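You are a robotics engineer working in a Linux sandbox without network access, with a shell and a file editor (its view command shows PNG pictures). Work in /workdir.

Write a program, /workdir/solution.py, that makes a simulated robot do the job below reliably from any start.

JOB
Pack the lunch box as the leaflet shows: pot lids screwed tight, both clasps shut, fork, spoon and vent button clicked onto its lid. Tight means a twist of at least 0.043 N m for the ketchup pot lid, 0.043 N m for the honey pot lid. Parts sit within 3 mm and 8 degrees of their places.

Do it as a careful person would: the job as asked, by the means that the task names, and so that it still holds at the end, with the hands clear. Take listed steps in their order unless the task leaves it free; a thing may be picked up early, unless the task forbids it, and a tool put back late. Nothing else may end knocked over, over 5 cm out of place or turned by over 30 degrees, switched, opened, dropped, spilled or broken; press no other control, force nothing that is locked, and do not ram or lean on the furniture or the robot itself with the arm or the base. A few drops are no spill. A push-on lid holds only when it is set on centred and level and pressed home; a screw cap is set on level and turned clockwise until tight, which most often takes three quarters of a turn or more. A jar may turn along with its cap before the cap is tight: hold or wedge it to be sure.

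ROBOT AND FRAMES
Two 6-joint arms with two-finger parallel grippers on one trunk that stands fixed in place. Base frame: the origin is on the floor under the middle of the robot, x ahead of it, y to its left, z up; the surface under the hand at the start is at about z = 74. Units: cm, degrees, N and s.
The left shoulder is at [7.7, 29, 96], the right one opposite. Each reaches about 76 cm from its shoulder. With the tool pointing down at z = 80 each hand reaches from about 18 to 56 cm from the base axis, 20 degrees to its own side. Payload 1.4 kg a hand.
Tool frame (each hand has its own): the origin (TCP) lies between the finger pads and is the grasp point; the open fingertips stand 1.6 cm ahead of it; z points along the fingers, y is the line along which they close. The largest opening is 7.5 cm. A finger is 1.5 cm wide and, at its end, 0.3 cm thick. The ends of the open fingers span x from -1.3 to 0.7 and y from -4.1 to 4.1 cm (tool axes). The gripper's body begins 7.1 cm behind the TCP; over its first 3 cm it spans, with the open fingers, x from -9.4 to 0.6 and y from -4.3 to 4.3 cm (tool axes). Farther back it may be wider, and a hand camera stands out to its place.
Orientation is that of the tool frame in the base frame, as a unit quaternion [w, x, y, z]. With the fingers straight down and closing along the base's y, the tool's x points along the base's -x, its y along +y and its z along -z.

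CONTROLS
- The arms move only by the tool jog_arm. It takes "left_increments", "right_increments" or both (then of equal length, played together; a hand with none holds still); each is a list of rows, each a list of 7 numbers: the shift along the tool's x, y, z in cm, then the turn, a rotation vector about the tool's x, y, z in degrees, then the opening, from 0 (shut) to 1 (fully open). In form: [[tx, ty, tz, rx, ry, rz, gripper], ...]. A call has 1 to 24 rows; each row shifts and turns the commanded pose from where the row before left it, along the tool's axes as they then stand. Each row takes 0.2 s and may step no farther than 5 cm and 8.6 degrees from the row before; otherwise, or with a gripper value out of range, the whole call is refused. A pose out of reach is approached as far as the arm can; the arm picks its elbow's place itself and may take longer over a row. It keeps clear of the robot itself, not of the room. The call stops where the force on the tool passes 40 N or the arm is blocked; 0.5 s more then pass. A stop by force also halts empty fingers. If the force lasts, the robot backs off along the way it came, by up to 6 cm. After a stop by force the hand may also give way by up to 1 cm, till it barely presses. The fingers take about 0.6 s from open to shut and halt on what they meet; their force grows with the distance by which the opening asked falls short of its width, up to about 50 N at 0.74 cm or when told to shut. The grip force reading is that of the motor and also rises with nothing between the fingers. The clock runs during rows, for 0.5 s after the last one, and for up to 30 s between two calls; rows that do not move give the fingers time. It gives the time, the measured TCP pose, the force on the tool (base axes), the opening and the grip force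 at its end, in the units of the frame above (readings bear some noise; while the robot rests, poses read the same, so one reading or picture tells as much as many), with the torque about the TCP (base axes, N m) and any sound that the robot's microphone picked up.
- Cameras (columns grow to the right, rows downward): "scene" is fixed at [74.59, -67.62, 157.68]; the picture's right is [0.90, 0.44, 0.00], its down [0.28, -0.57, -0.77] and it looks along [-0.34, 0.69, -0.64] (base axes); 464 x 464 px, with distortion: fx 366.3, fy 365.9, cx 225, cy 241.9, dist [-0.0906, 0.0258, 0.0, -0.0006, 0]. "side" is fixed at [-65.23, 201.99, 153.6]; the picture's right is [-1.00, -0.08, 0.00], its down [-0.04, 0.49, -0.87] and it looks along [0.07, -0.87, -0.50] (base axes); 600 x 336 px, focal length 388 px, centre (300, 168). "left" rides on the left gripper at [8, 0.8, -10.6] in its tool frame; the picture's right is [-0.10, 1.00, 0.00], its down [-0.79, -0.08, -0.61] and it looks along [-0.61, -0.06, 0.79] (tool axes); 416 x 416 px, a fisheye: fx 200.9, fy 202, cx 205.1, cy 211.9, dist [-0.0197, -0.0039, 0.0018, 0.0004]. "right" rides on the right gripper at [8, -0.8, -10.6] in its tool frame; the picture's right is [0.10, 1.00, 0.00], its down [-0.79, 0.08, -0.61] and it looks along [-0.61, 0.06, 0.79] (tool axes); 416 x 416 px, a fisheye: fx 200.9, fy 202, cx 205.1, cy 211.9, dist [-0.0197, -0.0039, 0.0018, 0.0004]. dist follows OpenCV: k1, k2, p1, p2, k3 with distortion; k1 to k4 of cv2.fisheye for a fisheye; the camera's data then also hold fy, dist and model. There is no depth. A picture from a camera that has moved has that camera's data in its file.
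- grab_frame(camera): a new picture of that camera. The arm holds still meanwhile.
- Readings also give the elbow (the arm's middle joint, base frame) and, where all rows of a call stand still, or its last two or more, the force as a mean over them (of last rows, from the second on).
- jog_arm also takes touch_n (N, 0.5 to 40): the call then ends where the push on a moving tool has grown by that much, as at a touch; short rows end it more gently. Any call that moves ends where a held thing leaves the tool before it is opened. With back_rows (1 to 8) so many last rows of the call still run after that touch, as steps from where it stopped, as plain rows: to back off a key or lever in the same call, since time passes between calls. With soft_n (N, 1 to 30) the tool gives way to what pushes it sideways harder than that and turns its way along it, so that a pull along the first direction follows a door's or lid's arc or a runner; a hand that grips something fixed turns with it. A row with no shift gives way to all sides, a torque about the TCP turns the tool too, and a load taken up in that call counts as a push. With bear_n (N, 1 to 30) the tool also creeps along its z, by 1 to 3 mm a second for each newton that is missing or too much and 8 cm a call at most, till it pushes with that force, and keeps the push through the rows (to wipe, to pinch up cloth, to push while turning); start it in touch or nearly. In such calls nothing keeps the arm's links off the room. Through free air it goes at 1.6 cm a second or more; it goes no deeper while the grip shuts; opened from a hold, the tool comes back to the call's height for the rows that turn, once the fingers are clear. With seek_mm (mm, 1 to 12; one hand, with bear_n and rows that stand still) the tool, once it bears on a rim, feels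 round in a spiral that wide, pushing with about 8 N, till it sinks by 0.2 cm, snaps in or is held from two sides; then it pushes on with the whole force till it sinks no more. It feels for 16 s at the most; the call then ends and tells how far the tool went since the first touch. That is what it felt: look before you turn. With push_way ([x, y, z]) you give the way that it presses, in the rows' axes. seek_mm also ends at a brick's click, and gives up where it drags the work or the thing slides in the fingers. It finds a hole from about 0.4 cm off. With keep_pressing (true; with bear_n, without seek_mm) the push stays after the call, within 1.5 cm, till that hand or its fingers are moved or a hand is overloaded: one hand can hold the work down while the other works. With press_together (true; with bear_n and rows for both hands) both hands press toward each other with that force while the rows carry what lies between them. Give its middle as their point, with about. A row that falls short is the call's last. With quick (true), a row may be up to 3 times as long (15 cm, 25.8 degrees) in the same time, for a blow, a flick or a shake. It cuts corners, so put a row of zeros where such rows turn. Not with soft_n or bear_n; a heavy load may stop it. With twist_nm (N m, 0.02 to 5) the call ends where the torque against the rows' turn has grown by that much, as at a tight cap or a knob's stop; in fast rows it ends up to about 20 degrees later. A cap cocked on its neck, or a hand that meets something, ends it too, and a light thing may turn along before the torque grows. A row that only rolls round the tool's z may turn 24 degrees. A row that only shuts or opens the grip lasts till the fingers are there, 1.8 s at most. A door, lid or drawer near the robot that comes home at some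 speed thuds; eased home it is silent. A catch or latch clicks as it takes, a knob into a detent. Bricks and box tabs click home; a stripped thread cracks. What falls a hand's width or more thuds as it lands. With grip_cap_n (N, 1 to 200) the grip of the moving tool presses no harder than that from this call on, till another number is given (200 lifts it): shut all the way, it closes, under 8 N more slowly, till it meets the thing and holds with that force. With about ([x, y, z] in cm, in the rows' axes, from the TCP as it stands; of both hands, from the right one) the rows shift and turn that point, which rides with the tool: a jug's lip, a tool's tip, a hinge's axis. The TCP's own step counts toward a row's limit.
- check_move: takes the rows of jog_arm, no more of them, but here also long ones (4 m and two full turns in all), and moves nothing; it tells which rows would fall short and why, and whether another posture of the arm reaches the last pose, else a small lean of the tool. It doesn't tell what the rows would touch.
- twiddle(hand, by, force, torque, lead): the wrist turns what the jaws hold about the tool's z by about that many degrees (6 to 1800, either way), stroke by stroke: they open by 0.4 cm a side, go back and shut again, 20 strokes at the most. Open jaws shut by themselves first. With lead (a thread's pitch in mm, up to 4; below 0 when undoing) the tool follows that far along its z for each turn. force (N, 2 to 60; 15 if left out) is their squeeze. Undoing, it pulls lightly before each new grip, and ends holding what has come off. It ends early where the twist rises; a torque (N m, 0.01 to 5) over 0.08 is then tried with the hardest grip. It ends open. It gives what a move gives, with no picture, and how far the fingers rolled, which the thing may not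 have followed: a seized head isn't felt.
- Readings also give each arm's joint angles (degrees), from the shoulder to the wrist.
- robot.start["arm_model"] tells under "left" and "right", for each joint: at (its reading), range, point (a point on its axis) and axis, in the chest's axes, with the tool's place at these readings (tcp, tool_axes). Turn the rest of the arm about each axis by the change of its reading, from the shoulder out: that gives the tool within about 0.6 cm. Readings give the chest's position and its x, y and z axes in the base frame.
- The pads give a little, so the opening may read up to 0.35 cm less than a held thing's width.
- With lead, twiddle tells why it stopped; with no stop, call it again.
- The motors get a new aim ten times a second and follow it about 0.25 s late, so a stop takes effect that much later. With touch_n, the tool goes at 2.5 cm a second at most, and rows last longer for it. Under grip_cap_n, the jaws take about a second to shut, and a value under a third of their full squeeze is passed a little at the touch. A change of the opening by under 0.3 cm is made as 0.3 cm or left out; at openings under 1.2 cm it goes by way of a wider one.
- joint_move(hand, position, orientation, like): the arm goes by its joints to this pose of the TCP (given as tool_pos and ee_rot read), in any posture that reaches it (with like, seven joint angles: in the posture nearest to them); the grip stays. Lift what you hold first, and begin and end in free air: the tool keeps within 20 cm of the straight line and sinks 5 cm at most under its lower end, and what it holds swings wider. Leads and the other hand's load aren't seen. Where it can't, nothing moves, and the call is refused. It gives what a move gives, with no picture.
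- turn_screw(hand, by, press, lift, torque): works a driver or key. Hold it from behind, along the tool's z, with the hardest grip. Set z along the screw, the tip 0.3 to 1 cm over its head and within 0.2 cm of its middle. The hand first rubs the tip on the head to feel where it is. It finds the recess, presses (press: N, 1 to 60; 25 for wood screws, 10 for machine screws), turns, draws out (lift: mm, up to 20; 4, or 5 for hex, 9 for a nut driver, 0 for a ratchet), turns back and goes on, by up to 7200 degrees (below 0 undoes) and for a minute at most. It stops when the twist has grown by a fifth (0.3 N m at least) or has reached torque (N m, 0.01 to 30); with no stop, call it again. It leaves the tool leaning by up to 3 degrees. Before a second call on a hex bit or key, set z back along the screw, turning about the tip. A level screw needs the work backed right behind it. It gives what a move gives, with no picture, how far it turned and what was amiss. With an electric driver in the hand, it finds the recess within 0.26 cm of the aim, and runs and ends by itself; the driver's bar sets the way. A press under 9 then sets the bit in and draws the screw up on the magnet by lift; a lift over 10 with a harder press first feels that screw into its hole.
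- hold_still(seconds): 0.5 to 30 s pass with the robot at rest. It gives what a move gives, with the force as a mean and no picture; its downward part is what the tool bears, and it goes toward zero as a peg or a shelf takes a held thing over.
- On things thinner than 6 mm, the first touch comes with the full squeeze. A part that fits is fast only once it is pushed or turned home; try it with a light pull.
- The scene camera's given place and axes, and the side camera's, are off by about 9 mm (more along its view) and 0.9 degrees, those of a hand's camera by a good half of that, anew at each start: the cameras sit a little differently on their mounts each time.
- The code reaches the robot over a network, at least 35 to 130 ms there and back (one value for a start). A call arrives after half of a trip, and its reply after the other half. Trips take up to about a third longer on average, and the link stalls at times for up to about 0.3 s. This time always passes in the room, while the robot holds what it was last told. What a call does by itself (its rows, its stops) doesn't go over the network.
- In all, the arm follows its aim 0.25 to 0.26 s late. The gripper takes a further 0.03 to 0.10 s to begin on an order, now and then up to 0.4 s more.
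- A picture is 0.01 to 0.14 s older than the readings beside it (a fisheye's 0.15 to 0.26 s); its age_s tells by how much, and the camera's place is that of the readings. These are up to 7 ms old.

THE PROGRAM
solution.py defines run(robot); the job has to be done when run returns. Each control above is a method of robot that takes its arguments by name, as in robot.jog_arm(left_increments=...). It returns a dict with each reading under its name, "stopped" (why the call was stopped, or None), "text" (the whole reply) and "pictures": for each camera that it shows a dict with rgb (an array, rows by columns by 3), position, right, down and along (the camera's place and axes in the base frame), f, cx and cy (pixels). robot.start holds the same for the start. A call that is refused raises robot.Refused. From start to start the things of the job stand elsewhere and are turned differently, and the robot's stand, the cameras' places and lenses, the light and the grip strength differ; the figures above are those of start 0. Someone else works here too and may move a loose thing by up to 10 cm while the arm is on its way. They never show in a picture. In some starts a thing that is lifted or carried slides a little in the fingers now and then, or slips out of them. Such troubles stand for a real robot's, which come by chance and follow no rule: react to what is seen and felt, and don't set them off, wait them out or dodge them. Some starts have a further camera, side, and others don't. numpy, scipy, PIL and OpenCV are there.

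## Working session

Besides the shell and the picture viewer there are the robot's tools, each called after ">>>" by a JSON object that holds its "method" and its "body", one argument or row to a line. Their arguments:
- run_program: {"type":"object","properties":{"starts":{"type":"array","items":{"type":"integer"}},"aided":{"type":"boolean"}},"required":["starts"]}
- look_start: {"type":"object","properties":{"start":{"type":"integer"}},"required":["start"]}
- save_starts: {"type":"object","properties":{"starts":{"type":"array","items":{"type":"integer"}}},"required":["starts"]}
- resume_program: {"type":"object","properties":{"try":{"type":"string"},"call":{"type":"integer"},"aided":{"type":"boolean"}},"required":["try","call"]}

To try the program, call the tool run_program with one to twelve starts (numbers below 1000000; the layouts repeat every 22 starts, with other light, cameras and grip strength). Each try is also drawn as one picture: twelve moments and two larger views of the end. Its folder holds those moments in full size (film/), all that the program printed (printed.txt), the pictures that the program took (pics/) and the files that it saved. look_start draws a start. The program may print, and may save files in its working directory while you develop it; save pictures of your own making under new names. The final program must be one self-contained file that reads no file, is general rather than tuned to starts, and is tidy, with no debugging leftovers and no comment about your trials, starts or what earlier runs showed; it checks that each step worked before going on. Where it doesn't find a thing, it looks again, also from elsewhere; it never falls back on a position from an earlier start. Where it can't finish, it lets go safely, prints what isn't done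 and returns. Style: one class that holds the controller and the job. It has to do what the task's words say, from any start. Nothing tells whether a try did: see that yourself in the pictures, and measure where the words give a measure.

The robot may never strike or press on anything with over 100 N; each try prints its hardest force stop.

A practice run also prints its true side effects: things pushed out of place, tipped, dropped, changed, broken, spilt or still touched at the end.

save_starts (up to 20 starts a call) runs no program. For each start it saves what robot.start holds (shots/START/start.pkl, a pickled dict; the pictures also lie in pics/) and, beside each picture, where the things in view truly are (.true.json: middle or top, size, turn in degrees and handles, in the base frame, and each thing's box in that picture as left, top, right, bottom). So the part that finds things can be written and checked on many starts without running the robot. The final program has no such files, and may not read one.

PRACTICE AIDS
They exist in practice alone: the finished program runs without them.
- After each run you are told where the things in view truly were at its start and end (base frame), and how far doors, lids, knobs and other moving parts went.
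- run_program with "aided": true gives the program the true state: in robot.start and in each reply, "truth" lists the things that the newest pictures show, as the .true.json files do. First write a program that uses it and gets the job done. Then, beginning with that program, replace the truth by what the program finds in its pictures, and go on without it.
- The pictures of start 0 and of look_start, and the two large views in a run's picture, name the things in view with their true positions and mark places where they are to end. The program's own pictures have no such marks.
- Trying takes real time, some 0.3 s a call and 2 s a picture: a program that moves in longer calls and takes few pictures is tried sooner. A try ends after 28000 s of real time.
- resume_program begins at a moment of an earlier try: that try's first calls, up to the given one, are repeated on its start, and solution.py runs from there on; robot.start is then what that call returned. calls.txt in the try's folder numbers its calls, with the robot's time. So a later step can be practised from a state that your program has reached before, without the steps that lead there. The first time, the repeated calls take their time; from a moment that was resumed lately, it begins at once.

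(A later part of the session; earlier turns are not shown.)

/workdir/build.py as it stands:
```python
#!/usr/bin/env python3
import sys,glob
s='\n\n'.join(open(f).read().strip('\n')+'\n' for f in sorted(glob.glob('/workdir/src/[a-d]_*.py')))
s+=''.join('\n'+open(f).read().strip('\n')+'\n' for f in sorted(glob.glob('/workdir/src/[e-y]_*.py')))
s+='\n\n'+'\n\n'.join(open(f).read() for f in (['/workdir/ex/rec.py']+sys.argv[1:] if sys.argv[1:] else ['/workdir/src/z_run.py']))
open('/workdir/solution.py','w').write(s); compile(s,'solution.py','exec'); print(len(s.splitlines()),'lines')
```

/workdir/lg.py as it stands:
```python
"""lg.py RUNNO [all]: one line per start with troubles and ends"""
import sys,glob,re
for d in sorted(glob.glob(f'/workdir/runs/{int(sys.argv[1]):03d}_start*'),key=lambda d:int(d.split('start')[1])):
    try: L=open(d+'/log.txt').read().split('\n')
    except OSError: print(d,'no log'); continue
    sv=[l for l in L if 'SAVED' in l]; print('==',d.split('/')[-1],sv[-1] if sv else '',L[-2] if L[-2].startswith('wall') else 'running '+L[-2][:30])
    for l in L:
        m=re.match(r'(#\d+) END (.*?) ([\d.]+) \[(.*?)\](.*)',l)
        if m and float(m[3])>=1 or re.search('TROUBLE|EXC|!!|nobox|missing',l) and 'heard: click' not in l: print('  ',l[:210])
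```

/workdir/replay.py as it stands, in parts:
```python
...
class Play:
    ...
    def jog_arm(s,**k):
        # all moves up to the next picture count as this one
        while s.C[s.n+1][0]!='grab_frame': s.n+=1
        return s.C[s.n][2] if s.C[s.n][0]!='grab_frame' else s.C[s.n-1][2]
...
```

```bash
cd /workdir && cat > ex/g1.py <<'E'
def run(robot):
    h='right'; w0=robot.start[h+'_width']
    def g(o,rows=3,cap=None):
        k={} if cap is None else dict(grip_cap_n=cap)
        r=robot.jog_arm(**{h+'_increments':[[0,0,0,0,0,0,o/7.5]]*rows},**k)
        t=r['clock']-g.t; g.t=r['clock']
        return '%.2f/%.0f%s'%(r[h+'_width'],r[h+'_grasp_force'],'L' if r['stopped'] else '')
    g.t=robot.start['clock']
    for cap in (20,14,9,30):
        o=[]
        for k in range(10):
            o.append(g(0,5,cap)+'>'+g(0,3)); g(1.7+.05*k,2)
        print(cap,' '.join(o))
E
./build.py ex/g1.py; python lg.py 40 | cut -c1-170 | grep -v "not where it was seen_box" | sed -n '121,160p'
```

```text
2207 lines
   #379 TROUBLE the bread is not where it was locate:1638 < approach:1719 < pick:1728 < fetch:1831 < pack:1844
   #465 !! [] stopped in row 9 (right hand): the held thing left the tool; the commanded pose is now the measured one
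   #511 END purple cup 1.13 [0.03 .24 .03 .69 -.87 -.02] [0.08 -3.40 .40 61.0 .00]
   #519 !! [] stopped in row 5 (left hand): the held thing left the tool; the commanded pose is now the measured one
   #536 END purple cup 1.73 [0.08 -.35 .11 .41 .30 -.49] [0.03 -4.03 .40 54.0 .00]
   #566 END purple cup 1.91 [0.06 .40 .10 .05 .15 -.24] [0.02 -3.27 .40 54.0 .00]
   #625 END cheese 2.14 [0.05 .45 .08 -.09 -1.33 .26] [0.06 -3.18 .80 -16.0 .00]
   #654 !! ["right hand out of reach, approached as far as the arm can: row 10 (row 10: the arm would meet the robot's body; short by 1.0 cm and 0.0 degrees)"] 
   #657 !! ["right hand out of reach, approached as far as the arm can: row 1 (row 1: the arm would meet the robot's body; short by 1.6 cm and 3.0 degrees)"] 
   #658 !! ["right hand out of reach, approached as far as the arm can: row 1 (row 1: the arm would meet the robot's body; short by 1.5 cm and 2.0 degrees)"] 
   #659 !! ["right hand out of reach, approached as far as the arm can: row 1 (row 1: the arm would meet the robot's body; short by 1.3 cm and 2.0 degrees)"] 
   #660 !! ["right hand out of reach, approached as far as the arm can: row 1 (row 1: the arm would meet the robot's body; short by 1.5 cm and 3.0 degrees)"] 
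   #660 TROUBLE the fingers do not get down beside the honey pot pick:1736 < fetch:1831 < pack:1844 < attempt:2116
   #714 !! ["right hand out of reach, approached as far as the arm can: row 10 (row 10: the arm would meet the robot's body; short by 0.5 cm and 0.0 degrees)"] 
   #715 !! ["right hand out of reach, approached as far as the arm can: row 1 (row 1: the arm would meet the robot's body; short by 0.5 cm and 1.0 degrees)"] 
   #716 !! ["right hand out of reach, approached as far as the arm can: row 1 (row 1: the arm would meet the robot's body; short by 0.5 cm and 1.0 degrees)"] 
   #717 !! ["right hand out of reach, approached as far as the arm can: row 1 (row 1: the arm would meet the robot's body; short by 0.5 cm and 1.0 degrees)"] 
   #718 !! ["right hand out of reach, approached as far as the arm can: row 1 (row 1: the arm would meet the robot's body; short by 0.5 cm and 1.0 degrees)"] 
   #719 !! ["right hand out of reach, approached as far as the arm can: row 1 (row 1: the arm would meet the robot's body; short by 0.5 cm and 1.0 degrees)"] 
   #720 !! ["right hand out of reach, approached as far as the arm can: row 1 (row 1: the arm would meet the robot's body; short by 0.5 cm and 1.0 degrees)"] 
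   #721 !! ["right hand out of reach, approached as far as the arm can: row 1 (row 1: the arm would meet the robot's body; short by 0.4 cm and 1.0 degrees)"] 
   #722 !! ["right hand out of reach, approached as far as the arm can: row 1 (row 1: the arm would meet the robot's body; short by 0.4 cm and 1.0 degrees)"] 
   #723 !! ["right hand out of reach, approached as far as the arm can: row 1 (row 1: the arm would meet the robot's body; short by 0.4 cm and 1.0 degrees)"] 
   #724 !! ["right hand out of reach, approached as far as the arm can: row 1 (row 1: the arm would meet the robot's body; short by 0.5 cm and 1.0 degrees)"] 
   #725 !! ["right hand out of reach, approached as far as the arm can: row 1 (row 1: the arm would meet the robot's body; short by 0.7 cm and 1.0 degrees)"] 
   #726 !! ["right hand out of reach, approached as far as the arm can: row 1 (row 1: the arm would meet the robot's body; short by 0.7 cm and 1.0 degrees)"] 
   #727 !! ["right hand out of reach, approached as far as the arm can: row 1 (row 1: the arm would meet the robot's body; short by 0.7 cm and 1.0 degrees)"] 
   #728 !! ["right hand out of reach, approached as far as the arm can: row 1 (row 1: the arm would meet the robot's body; short by 0.8 cm and 1.0 degrees)"] 
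   #728 TROUBLE the fingers do not get down beside the honey pot pick:1736 < fetch:1831 < pack:1844 < attempt:2116
   #809 TROUBLE the ketchup pot is out of reach allowed_plan:1705 < approach:1711 < pick:1728 < fetch:1831 < pack:1844
   #820 TROUBLE the fingers missed the ketchup pot pick:1742 < set_aside:1782 < fetch:1830 < pack:1844 < attempt:2116
== 040_start13 #399 SAVED ice pack wall 840 cpu 61 mem 269
   #109 !! [] stopped in row 9 (right hand): the held thing left the tool; the commanded pose is now the measured one
   #204 TROUBLE the ice pack is out of reach allowed_plan:1705 < approach:1711 < pick:1728 < fetch:1831 < pack:1844
   #207 TROUBLE the ice pack is out of reach allowed_plan:1705 < approach:1711 < pick:1728 < fetch:1831 < pack:1844
   #255 TROUBLE the ice pack is out of reach allowed_plan:1705 < approach:1711 < pick:1728 < fetch:1831 < pack:1844
   #303 TROUBLE the ice pack is out of reach allowed_plan:1705 < approach:1711 < pick:1728 < fetch:1831 < pack:1844
   #351 TROUBLE the ice pack is out of reach allowed_plan:1705 < approach:1711 < pick:1728 < fetch:1831 < pack:1844
   #399 TROUBLE the ice pack is out of reach allowed_plan:1705 < approach:1711 < pick:1728 < fetch:1831 < pack:1844
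```

>>> {"method": "resume_program", "body": {
  "try": "040_start2",
  "call": 110
}}

```text
start 2: the program ran to its end; ended at 410 s after 120 calls; force stops 0; side effects: none; picture: runs/046_start2/film.png
truly, at the start (base frame, cm): lunch box middle [59.4, -14.5, 77.6], turned -90.0 degrees; divider middle [59.7, -34.8, 77.5], turned -90.0 degrees; divider middle [59.7, -39.2, 77.5], turned -90.0 degrees; ice pack middle [67.8, -45.4, 75.5], turned 77.0 degrees; egg bread finger middle [42.7, -39.8, 75.6], turned -87.0 degrees; egg bread finger middle [38.1, -49.5, 75.6], turned -82.0 degrees; pink snack cup middle [38.4, -23.5, 76.1], turned 117.0 degrees; purple snack cup middle [33.4, -31.4, 75.9], turned -177.0 degrees; cherry tomato middle [47.4, -32.9, 76.2], turned -90.0 degrees; round cheese middle [52.7, -29.6, 75.8], turned -98.0 degrees; ketchup pot middle [37.6, 15.7, 76.5], turned 65.0 degrees; honey pot middle [34.7, 0.1, 76.5], turned -83.0 degrees; lunch box lid middle [56.6, 16.8, 76.2], turned 83.0 degrees; ketchup pot lid middle [41.7, 7.4, 75.4], turned 59.0 degrees; honey pot lid middle [36.0, 23.8, 75.0], turned -149.0 degrees; lunch fork middle [47.2, -6.4, 75.3], turned -90.0 degrees
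truly, at the end (base frame, cm): lunch box middle [59.4, -14.5, 77.6], turned -90.0 degrees; divider middle [59.7, -34.8, 77.5], turned -90.0 degrees; divider middle [59.7, -39.2, 77.5], turned -90.0 degrees; ice pack middle [67.8, -45.4, 75.5], turned 77.0 degrees; egg bread finger middle [42.7, -39.8, 75.6], turned -87.0 degrees; egg bread finger middle [38.1, -49.5, 75.6], turned -82.0 degrees; pink snack cup middle [40.0, -23.3, 77.2], turned 108.0 degrees; purple snack cup middle [33.3, -31.4, 75.9], turned -177.0 degrees; cherry tomato middle [47.4, -32.9, 76.2], turned -90.0 degrees; round cheese middle [52.7, -29.6, 75.8], turned -98.0 degrees; ketchup pot middle [37.6, 15.7, 76.5], turned 65.0 degrees; honey pot middle [34.7, 0.1, 76.5], turned -83.0 degrees; lunch box lid middle [56.6, 16.8, 76.2], turned 83.0 degrees; ketchup pot lid middle [41.7, 7.4, 75.4], turned 59.0 degrees; honey pot lid middle [36.0, 23.8, 75.0], turned -148.0 degrees; lunch fork middle [41.2, -44.1, 75.3], turned 179.0 degrees
20 0.44/56>0.39/23 0.37/19>0.41/23 0.30/20>0.30/20 0.39/21>0.32/16 0.28/24>0.28/23 0.00/32>0.00/32 0.00/7>0.00/7 0.00/9>0.00/9 0.00/9>0.00/9 0.00/44>0.00/44
14 0.00/33>0.00/33 0.00/6>0.00/7 0.00/4>0.00/3 0.00/44>0.00/44 0.00/31>0.00/31 0.00/31>0.00/30 0.00/11>0.00/10 0.00/11>0.00/11 0.00/7>0.00/7 0.02/0>0.02/0
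9 0.09/0>0.09/0 0.00/39>0.00/39 0.00/33>0.00/33 0.00/11>0.00/11 0.00/33>0.00/33 0.00/32>0.00/32 0.00/3>0.00/3 0.00/9>0.00/9 0.00/7>0.00/7 0.00/0>0.00/0
30 0.00/34>0.00/33 0.00/0>0.00/0 0.00/44>0.00/44 0.00/44>0.00/44 0.00/33>0.00/33 0.00/25>0.00/24 0.00/26>0.00/26 0.00/31>0.00/31 0.00/31>0.00/31 0.00/7>0.00/8
```

```bash
cd /workdir && ls && wc -l src/*.py
```

```text
boxfits.pkl
build.py
cal.pkl
cal0.pkl
cam.py
crop.py
dev.py
dev2.py
ed.py
ex
lay.py
lg.py
ll.py
mounts.pkl
ortho.py
pics
replay.py
runs
shots
show.py
solution.py
src
src_ctx10_start
src_ctx8_start
src_ctx9_start
start0
t_b1.py
t_b2.py
t_box.py
t_c.py
t_cal.py
t_cal2.py
t_cal3.py
t_cal4.py
t_circ.py
t_col.py
t_d1.py
t_ekf.py
t_end.py
t_f2.py
t_f3.py
t_fing.py
t_fr.py
t_g2.py
t_g3.py
t_g4.py
t_g5.py
t_g6.py
t_g7.py
t_g8.py
t_geo.py
t_ih.py
t_k.py
t_kin.py
t_kp.py
t_lead.py
t_leaf.py
t_leaf2.py
t_m.py
t_mv.py
t_p1.py
t_p2.py
t_p3.py
t_path.py
t_rim.py
t_room.py
t_s1.py
t_s10.py
t_s11.py
t_s2.py
t_s3.py
t_s4.py
t_s5.py
t_s6.py
t_s7.py
t_s8.py
t_s9.py
t_soft.py
t_sv.py
t_t.py
t_tool.py
t_tr.py
t_v.py
t_vb.py
t_w.py
v
v7.pkl
vv.py
   212 src/a_geom.py
   316 src/b_vision.py
   302 src/c_parts.py
   213 src/d_control.py
    44 src/e_see.py
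    30 src/f_views.py
   148 src/g_survey.py
   127 src/h_find.py
   182 src/i_plan.py
   211 src/j_handle.py
   286 src/k_steps.py
    55 src/l_job.py
  2126 total
```

```bash
cd /workdir && cat src/k_steps.py src/l_job.py
```

```text
    # ------------------------------------------------------------ the steps of the job

    def bring_box(self):
        """Clears the way and slides the box to where both hands reach it well."""
        goal = self.workplace()
        self.note("GOAL", goal[:2, 3], heading(goal))
        if np.allclose(goal, self.box.T):
            self.station = goal
            return
        for part, spot in self.parking(goal):
            if spot.cost == np.inf:
                raise RuntimeError(f"there is no place for the {part.name}")
            self.set_aside(part, spot)
        plan = self.pick(self.box, self.effort("box", goal, self.room("box", goal, self.things(self.box))))
        if any(self.in_the_way(part, goal[None])[0] for part in self.loose()):
            raise RuntimeError("the box's way is no longer clear")
        arm, end = plan.arm, goal @ inv(self.box.in_hand)
        self.go(arm, moved(self.tool(arm), 0.5 * Z), moved(end, 0.5 * Z), end, pace=1.0)
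        self.release(arm, 1.5)
        self.box.T = pose((*self.box.T[:2, 3], MAT), heading(self.box.T) * Z)
        self.rise(arm, MAT + 9)
        self.loosen_box(1.0, 4)
        self.seen_box(self.look(arm))
        self.note("box at", gap(self.box.T, goal))
        self.station = self.box.T

    def fetch(self, step):
        """Takes up the part for a step, by way of a free place if no one hand can do it all."""
        part, spot, _ = self.choose(step)
        part.step, room = step, self.seat_room(step)
        if spot:
            self.set_aside(part, spot)
        plan = self.pick(part, self.seating(step, self.box.T, room))
        self.lift(plan.arm)
        plan.room = room[plan.grip, plan.put]
        plan.efforts = self.effort(step.name, self.box.T @ step.place, room)[plan.side, plan.grip]
        return plan

    def pack(self, step):
        """Puts a step's part in its place, and takes it up again for as long as it is seen to sit badly."""
        if not self.lid_on and (self.station is None or norm(gap(self.box.T, self.station)[:2]) > 3):
            self.bring_box()
            save(self, "box")
        bias = np.zeros(3)
        for tries_left in (2, 1, 0):
            plan = self.fetch(step)
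            arm, part = plan.arm, plan.arm.held
            place = step.place @ holds(step.name).turns[plan.put]
            aim = moved(place, step.drop * Z + bias)
            if step.on:
                aim[:2, 3] += (self.named(step.on)[0].packed - place)[:2, 3] * (1 if step.way == "screw" else 0.5)
            getattr(self, step.way)(arm, aim, plan)
            self.note("put", self.astray(arm, moved(aim, -step.drop * Z)), arm.q[2], plan.room)
            self.release(arm, plan.room)
            part.packed = moved(aim, -step.drop * Z - bias)
            self.rise(arm, MAT + max(7.5, place[2, 3] + 5))
            fault = self.fault(part, place, self.inspect(part, self.look(arm), self.look_across(arm, part)))
            if fault < 1 or not tries_left or step.on or self.plan(part, self.seating(step, self.box.T, self.seat_room(step))).cost > 30:
                break
            if step.way == "lay":
                bias[:2] -= 0.5 * np.clip((part.packed - place)[:2, 3], -0.4, 0.4)
        self.steps.pop(0)
        if fault > 1.4:
            self.doubtful.append(step.name)
        if step.way == "cover":
            self.lid_on = [solid(carry(step.place, body.points), body.colour) for body in [LID_PLATE] + LID_BODIES[1:]]

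    def fault(self, part, place, support):
        """How badly a packed part is seen to sit; below 1 if it is well in its place."""
        kind, way = KINDS[part.name], part.step.way
        point = pose(kind.size[2] * (1 if way == "slot" else 0.5) * Z)
        miss = gap(part.packed @ point, place @ point)
        if way == "slot":  # the ribs hold it exactly, if it is between them at all
            fault = max(abs(miss[0]) / 0.5, abs(miss[2]) / 0.6, abs(miss[5]) / 4, (1 - support) / 0.4)
            part.packed = place if fault < 1 else part.packed
        else:
            fault = max(norm(miss[:2]) / 0.21, abs(miss[2]) / 0.3, norm(miss[3:5]) / (0.8 if way == "cover" else 6),
                        abs(miss[5]) / 5 * (kind.period > 0), (1 - support) / 0.6)
        self.note("END", part.name, fault, miss, *true_local(self, part.name))
        return fault

    def look_across(self, arm, part):
        """A picture of a part just put down, with the hand swung a quarter turn about it."""
        T = moved(self.tool(arm), Z)
        T = turned(T, carry(inv(T), self.where(part)[:3, 3]), -np.copysign(80, arm.q[5] * SIDE[arm.hand]))
        return self.look_from(arm, self.within_reach(arm, T, 40))

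    def bring(self, arm, place):
        """Carries the held part to over its place; gives the tool pose that puts it there."""
        for _ in range(3):
            expected = self.box.T @ place @ inv(arm.held.in_hand)
            self.travel(arm, moved(expected, max(7 - place[2, 3], 2.8) * Z))
            goal = self.sighted(arm, place, 0.12)
            if norm(gap(goal, expected)[:2]) < 1.2:
                break
        return goal

    def aligned(self, arm, place, goal, height):
        """Lines the held part up over its place, at the height where it begins to enter; gives the goal anew."""
        foot = arm.held.in_hand[:3, 3]
        self.poise(arm, moved(goal, height * Z), foot, 0.06, 0.55)
        if self.above(arm, goal, foot) < height:
            self.sink(arm, moved(goal, (height + 0.4) * Z), foot)
        goal = self.sighted(arm, place, 0.03)
        self.trim(arm, moved(goal, height * Z), arm.held.in_hand[:3, 3], 0.035)
        self.note("aligned", self.astray(arm, place))
        return goal

    def lay(self, arm, place, plan):
        goal = moved(self.bring(arm, place), 0.12 * Z)
        if arm.held.step.on:  # the fingers go no deeper than planned and barely open, or they would wedge in the cup
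            goal[2, 3], plan.room = (self.seen @ place @ holds(arm.held.name).grips[plan.grip])[2, 3] + 0.1, 0
        foot = arm.held.in_hand[:3, 3]
        self.poise(arm, goal, foot, 0.08, by=[moved(goal, max(6 - place[2, 3], 1.5) * Z)])
        for _ in range(3):
            self.sink(arm, goal, foot)
            self.trim(arm, goal, foot, 0.06)
            if self.above(arm, goal, foot) < 0.15:
                break

    def slot(self, arm, place, plan):
        """A divider is as long as the box is wide, so it passes the rim askew and is turned square over the ribs."""
        goal = self.bring(arm, place)
        for shift in DITHER:
            foot = arm.held.in_hand[:3, 3]
            self.poise(arm, moved(goal, RIB_TOP * Z), foot, 0.12, 1.6)
            askew = turned(moved(goal, (RIB_TOP + 0.5) * Z), foot, -np.copysign(22, arm.q[5] * SIDE[arm.hand]))
            self.trim(arm, askew, foot, 0.08)
            self.note("askew", self.astray(arm, place))
            if self.sink(arm, askew, foot) < 0.25:
                self.note("under rim", self.astray(arm, place))
                self.trim(arm, moved(goal, RIB_TOP * Z), foot, 0.07)
                goal, foot = self.sighted(arm, place, 0.03), arm.held.in_hand[:3, 3]
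                aim = moved(goal, self.seen[:3, 0] * shift[0])
                self.trim(arm, moved(aim, RIB_TOP * Z), foot, 0.035)
                self.note("aligned", self.astray(arm, place))
                if abs(self.astray(arm, place)[5]) < 1.2 and self.sink(arm, moved(aim, (RIB_TOP - 0.6) * Z), foot, 3) < 0.3:
                    self.note("rib", self.astray(arm, place))
                    self.go(arm, moved(goal, -0.1 * Z), pace=0.7)
                    return
            self.note("stuck", self.astray(arm, place))
            self.go(arm, moved(self.tool(arm), 2.0 * Z), pace=0.7)
            goal = self.sighted(arm, place, 0.12)
        raise LookupError("the divider does not go into its place")

    def insert(self, arm, place, goal, height, rim):
        """Lowers the held part into its seat; while it stays up on a rim, lifts it and aims a little differently."""
        for shift in DITHER:
            goal = moved(self.aligned(arm, moved(place, shift), goal, height), -self.seen[:3, :3] @ shift)
            foot = arm.held.in_hand[:3, 3]
            self.sink(arm, moved(goal, self.seen[:3, :3] @ shift - 0.05 * Z), foot, 4)
            self.note("sunk", self.astray(arm, place))
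            if self.above(arm, goal, foot) < rim:
                return goal
            self.go(arm, moved(self.tool(arm), 1.0 * Z), pace=0.6, rest=0)
        raise LookupError(f"the {arm.held.name} does not go into its place")

    def seat(self, arm, place, plan):
        goal = self.bring(arm, place)
        self.go(arm, moved(goal, 5.5 * Z), pace=1.3, rest=0)
        self.insert(arm, place, goal, 0.55, 0.3)

    def screw(self, arm, place, plan):
        """Turns the lid on stroke by stroke, bearing down so that the pot holds still, until the twist has risen."""
        self.insert(arm, moved(place, THREAD * Z), self.bring(arm, moved(place, THREAD * Z)), 0.8, 0.4)
        lid, foot = arm.held, arm.held.in_hand[:3, 3]
        free = np.roll(plan.efforts < plan.efforts[plan.put] + 3, -plan.put)
        behind, ahead = (TURN_STEP * int(np.cumprod(run[:6]).sum()) for run in (free[1:], free[:0:-1]))
        start, wound, twists = 0, 0, []
        while wound < 1100 and (wound < 540 or min(twists[-2:]) < np.mean(sorted(twists)[:2]) + 0.05):
            centre = moved(self.seen @ place, THREAD * (1 - 0.7 * min(wound / 300, 1)) * Z)
            if wound:
                self.grip(arm, KINDS[lid.name].width + 0.6)
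                self.send((arm, self.led(arm, self.arc(arm, centre, -ahead, start))), rest=1)
                self.note("back", self.astray(arm, place))
                self.grip(arm, 0, KINDS[lid.name].squeeze, rest=4)
            path = self.arc(arm, centre, start, -ahead)
            aims = self.led(arm, path[:1] * 2 + path)
            self.send((arm, [aim + self.strain(arm, aim, -min(7 + 8 * k, 15) * Z, foot) for k, aim in enumerate(aims)]))
            wound += start + ahead
            twists.append(self.reply[arm.hand + "_torque"][2])
            self.note("stroke", wound, self.astray(arm, place), arm.width, arm.force, twists[-1])
            self.send((arm, np.linspace(arm.aim, aims[-1], 3)[1:]), rest=0)
            start = min(behind, 120 - ahead)

    def arc(self, arm, centre, start, end):
        """Joint angles that turn the held part about its upright axis."""
        path = [self.joints(arm, centre @ pose(turn=angle * Z) @ inv(arm.held.in_hand))
                for angle in np.linspace(start, end, int(abs(end - start) / 6.5) + 2)]
        if any(q is None for q in path):
            raise RuntimeError("a place is out of reach")
        return path

    def press_home(self, arm, force):
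        """Pushes down harder and harder, up to a force, and eases off."""
        q = arm.q.copy()
        if not self.push(arm, [*np.linspace(4, force, 7), force, force], TIP * Z):
            self.note("press", gap(self.tool(arm), true_tool(arm.hand, q, arm.way, self.errors(arm))), arm.force)
            self.push(arm, (force / 2, 0, 0), TIP * Z, q)

    def cover(self, arm, place, plan):
        """The lid hides most of the box under it, so the box is first sighted with the lid held to one side."""
        aside = -11 * self.box.T[:3, 1] * np.sign(self.box.T[0, 1])
        self.travel(arm, moved(self.box.T @ place @ inv(arm.held.in_hand), aside + 2.6 * Z))
        goal = self.sighted(arm, place, 0.12)
        self.go(arm, moved(goal, 2.2 * Z), pace=2, rest=0)
        self.insert(arm, place, goal, 0.6, 0.35)
        self.press_home(arm, 22)

    def click(self, arm, place, plan):
        goal = self.bring(arm, place)
        for _ in range(3):
            goal = self.insert(arm, place, goal, 0.75, 0.38)
            self.press_home(arm, 29)
            if self.above(arm, goal, arm.held.in_hand[:3, 3]) < 0.25:
                return

    # ------------------------------------------------------------ the clasps

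    def clasp_end(self, arm):
        return int(np.sign(self.box.T[1, 0])) * SIDE[arm.hand]

    def at_clasp(self, arm, axes, radius, angle):
        """The tool pose with the shut fingers' tip at a radius and an angle about the hinge of the arm's clasp."""
        tip = carry(self.box.T @ clasp_frame(self.clasp_end(arm), angle), radius * X)
        return pose(tip - axes @ (TIP * Z), axes)

    def clasp_axes(self, arm):
        """The easiest way for the hand to lean so that its fingers point at the clasp from outside."""
        def awkward(yaw, roll, pitch):
            axes = rot((wrapped(heading(self.box.T) + 90, 180) + yaw) * Z) @ rot(-roll * SIDE[arm.hand] * X) \
                @ tool_axes(0, pitch)
            joints = [self.joints(arm, self.at_clasp(arm, axes, *at), 6) for at in ((4.5, -15), (2.4, 85), (7, 50))]
            if any(q is None for q in joints):
                return np.inf, axes
            return (max(65 - min(q[2] for q in joints), 0) / 15) ** 2 + (yaw / 20) ** 2 + (pitch / 20) ** 2 \
                + ((roll - 58) / 12) ** 2, axes
        cost, axes = min((awkward(yaw, roll, pitch) for yaw in (-20, -10, 0, 10, 20) for roll in (46, 52, 58)
                          for pitch in (0, 10, 20, 30)), key=lambda way: way[0])
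        if cost == np.inf:
            raise RuntimeError("a clasp is out of reach")
        return axes

    def swing(self, leans, places, pace):
        """Takes the fingertips of both hands through the same places about their clasps' hinges."""
        return self.send(*[self.route(arm, [self.at_clasp(arm, axes, *at) for at in places], pace)
                           for arm, axes in zip(self.arms, leans)], grip_cap_n=10)

    def clasp_angle(self, view, end):
        """How far a clasp is raised, by a picture."""
        view = Record(**{**vars(view), "blockers": own_body(view) + [(body, self.box.T) for body in [BOX_SHELL] + self.lid_on]})
        return max(np.linspace(CLASP_OPEN, CLASP_SHUT, 13), key=lambda angle: rating(
            fit([(view, clasp(end, angle))], self.box.T, (0.08, 0.08, 0.05, 0.1, 0.1, 0.2), (3, 2))))

    def shut_clasps(self):
        """Swings both clasps up and pushes them home against each other, so that the box stays put."""
        leans, clicks = [self.clasp_axes(arm) for arm in self.arms], self.clicks
        for arm, axes in zip(self.arms, leans):
            arm.opening, arm.home = 0, False
            self.travel(arm, self.at_clasp(arm, axes, 7, 50))
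            self.seen_box(self.look(arm))
        self.swing(leans, [(4.6, 0), (4.2, -18)], 1.5)
        for arm, axes in zip(self.arms, leans):
            self.note("under", gap(self.tool(arm), self.at_clasp(arm, axes, 4.2, -18)), arm.q)
        self.swing(leans, [(2.5, -27)] + [(2.35, angle) for angle in range(-10, 80, 17)], 0.7)
        for force in (4, 8, 12, 16, 20, 24, 28, 31):
            stopped = self.send(*[(arm, [self.bearing(
                arm, self.joints(arm, self.at_clasp(arm, axes, 2.3, 81)),
                force * (-self.clasp_end(arm) * self.box.T[:3, 0] - 0.2 * Z), TIP * Z)]) for arm, axes in zip(self.arms, leans)])
            if stopped or self.clicks >= clicks + 2:
                break
        for arm, axes in zip(self.arms, leans):
            self.note("shove", force, gap(self.tool(arm), self.at_clasp(arm, axes, 2.3, 81)), arm.force)
        self.send(*[(arm, np.linspace(arm.aim, arm.q, 4)[1:]) for arm in self.arms], rest=0)
        self.swing(leans, [(4.5, 50), (7, 50)], 1.5)
        self.clasps = {1: CLASP_SHUT, -1: CLASP_SHUT}
        self.loosen_box(0.6, 3)
        for arm in self.arms:
            view = self.look(arm)
            self.seen_box(view)
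            self.clasps[self.clasp_end(arm)] = self.clasp_angle(view, self.clasp_end(arm))
            self.note("shut", view.support, self.clasps, self.clicks - clicks, view=view)
        if self.clicks >= clicks + 2:
            self.clasps = {1: CLASP_SHUT, -1: CLASP_SHUT}
        if min(self.clasps.values()) < CLASP_SHUT:
            raise LookupError("a clasp is still open")
    # ------------------------------------------------------------ the job

    def let_go(self):
        """Puts back whatever is held, and takes both hands clear."""
        for arm in self.arms:
            if arm.held is self.box:
                self.release(arm, 1.5)
            elif arm.held:
                self.lift(arm)
                self.set_down(arm, arm.held.T)
            else:
                self.grip(arm, min(arm.width + 0.8, WIDEST))
            if self.lowest(arm, self.tool(arm)) < MAT + 8:
                self.rise(arm, MAT + 9)
        for arm in self.arms:
            arm.opening = WIDEST
            self.retire(arm)

    def attempt(self, task, *arguments):
        """Does a task, starting afresh after each mishap; tells whether it got done.

        A LookupError means that a thing is not where it is thought to be, which calls for a look round.
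        """
        lost = False
        for count in range(6):
            try:
                if count:
                    self.let_go()
                if self.parts and (lost or count > 1):
                    self.look_again()
                task(*arguments)
                return True
            except (LookupError, RuntimeError, self.robot.Refused) as trouble:
                print(f"Trying again: {trouble}.")
                self.note("TROUBLE", trouble, where(trouble))
                lost = isinstance(trouble, LookupError)
        return False

    def run(self):
        working = self.attempt(self.survey)
        save(self, "survey")
        self.resume(working)

    def resume(self, working):
        while working and self.steps:
            if self.lid_on and min(self.clasps.values()) < CLASP_SHUT:
                working = self.attempt(self.shut_clasps)
            else:
                working = self.attempt(self.pack, self.steps[0])
            save(self, self.steps[0].name if self.steps else "end")
        self.attempt(self.let_go)
        left = [step.name for step in self.steps] + ["clasps"] * int(min(self.clasps.values()) < CLASP_SHUT)
        if self.doubtful:
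            print("May not sit exactly in place:", ", ".join(self.doubtful))
        print("Not done: " + ", ".join(left) if left else "The lunch box is packed.")
```

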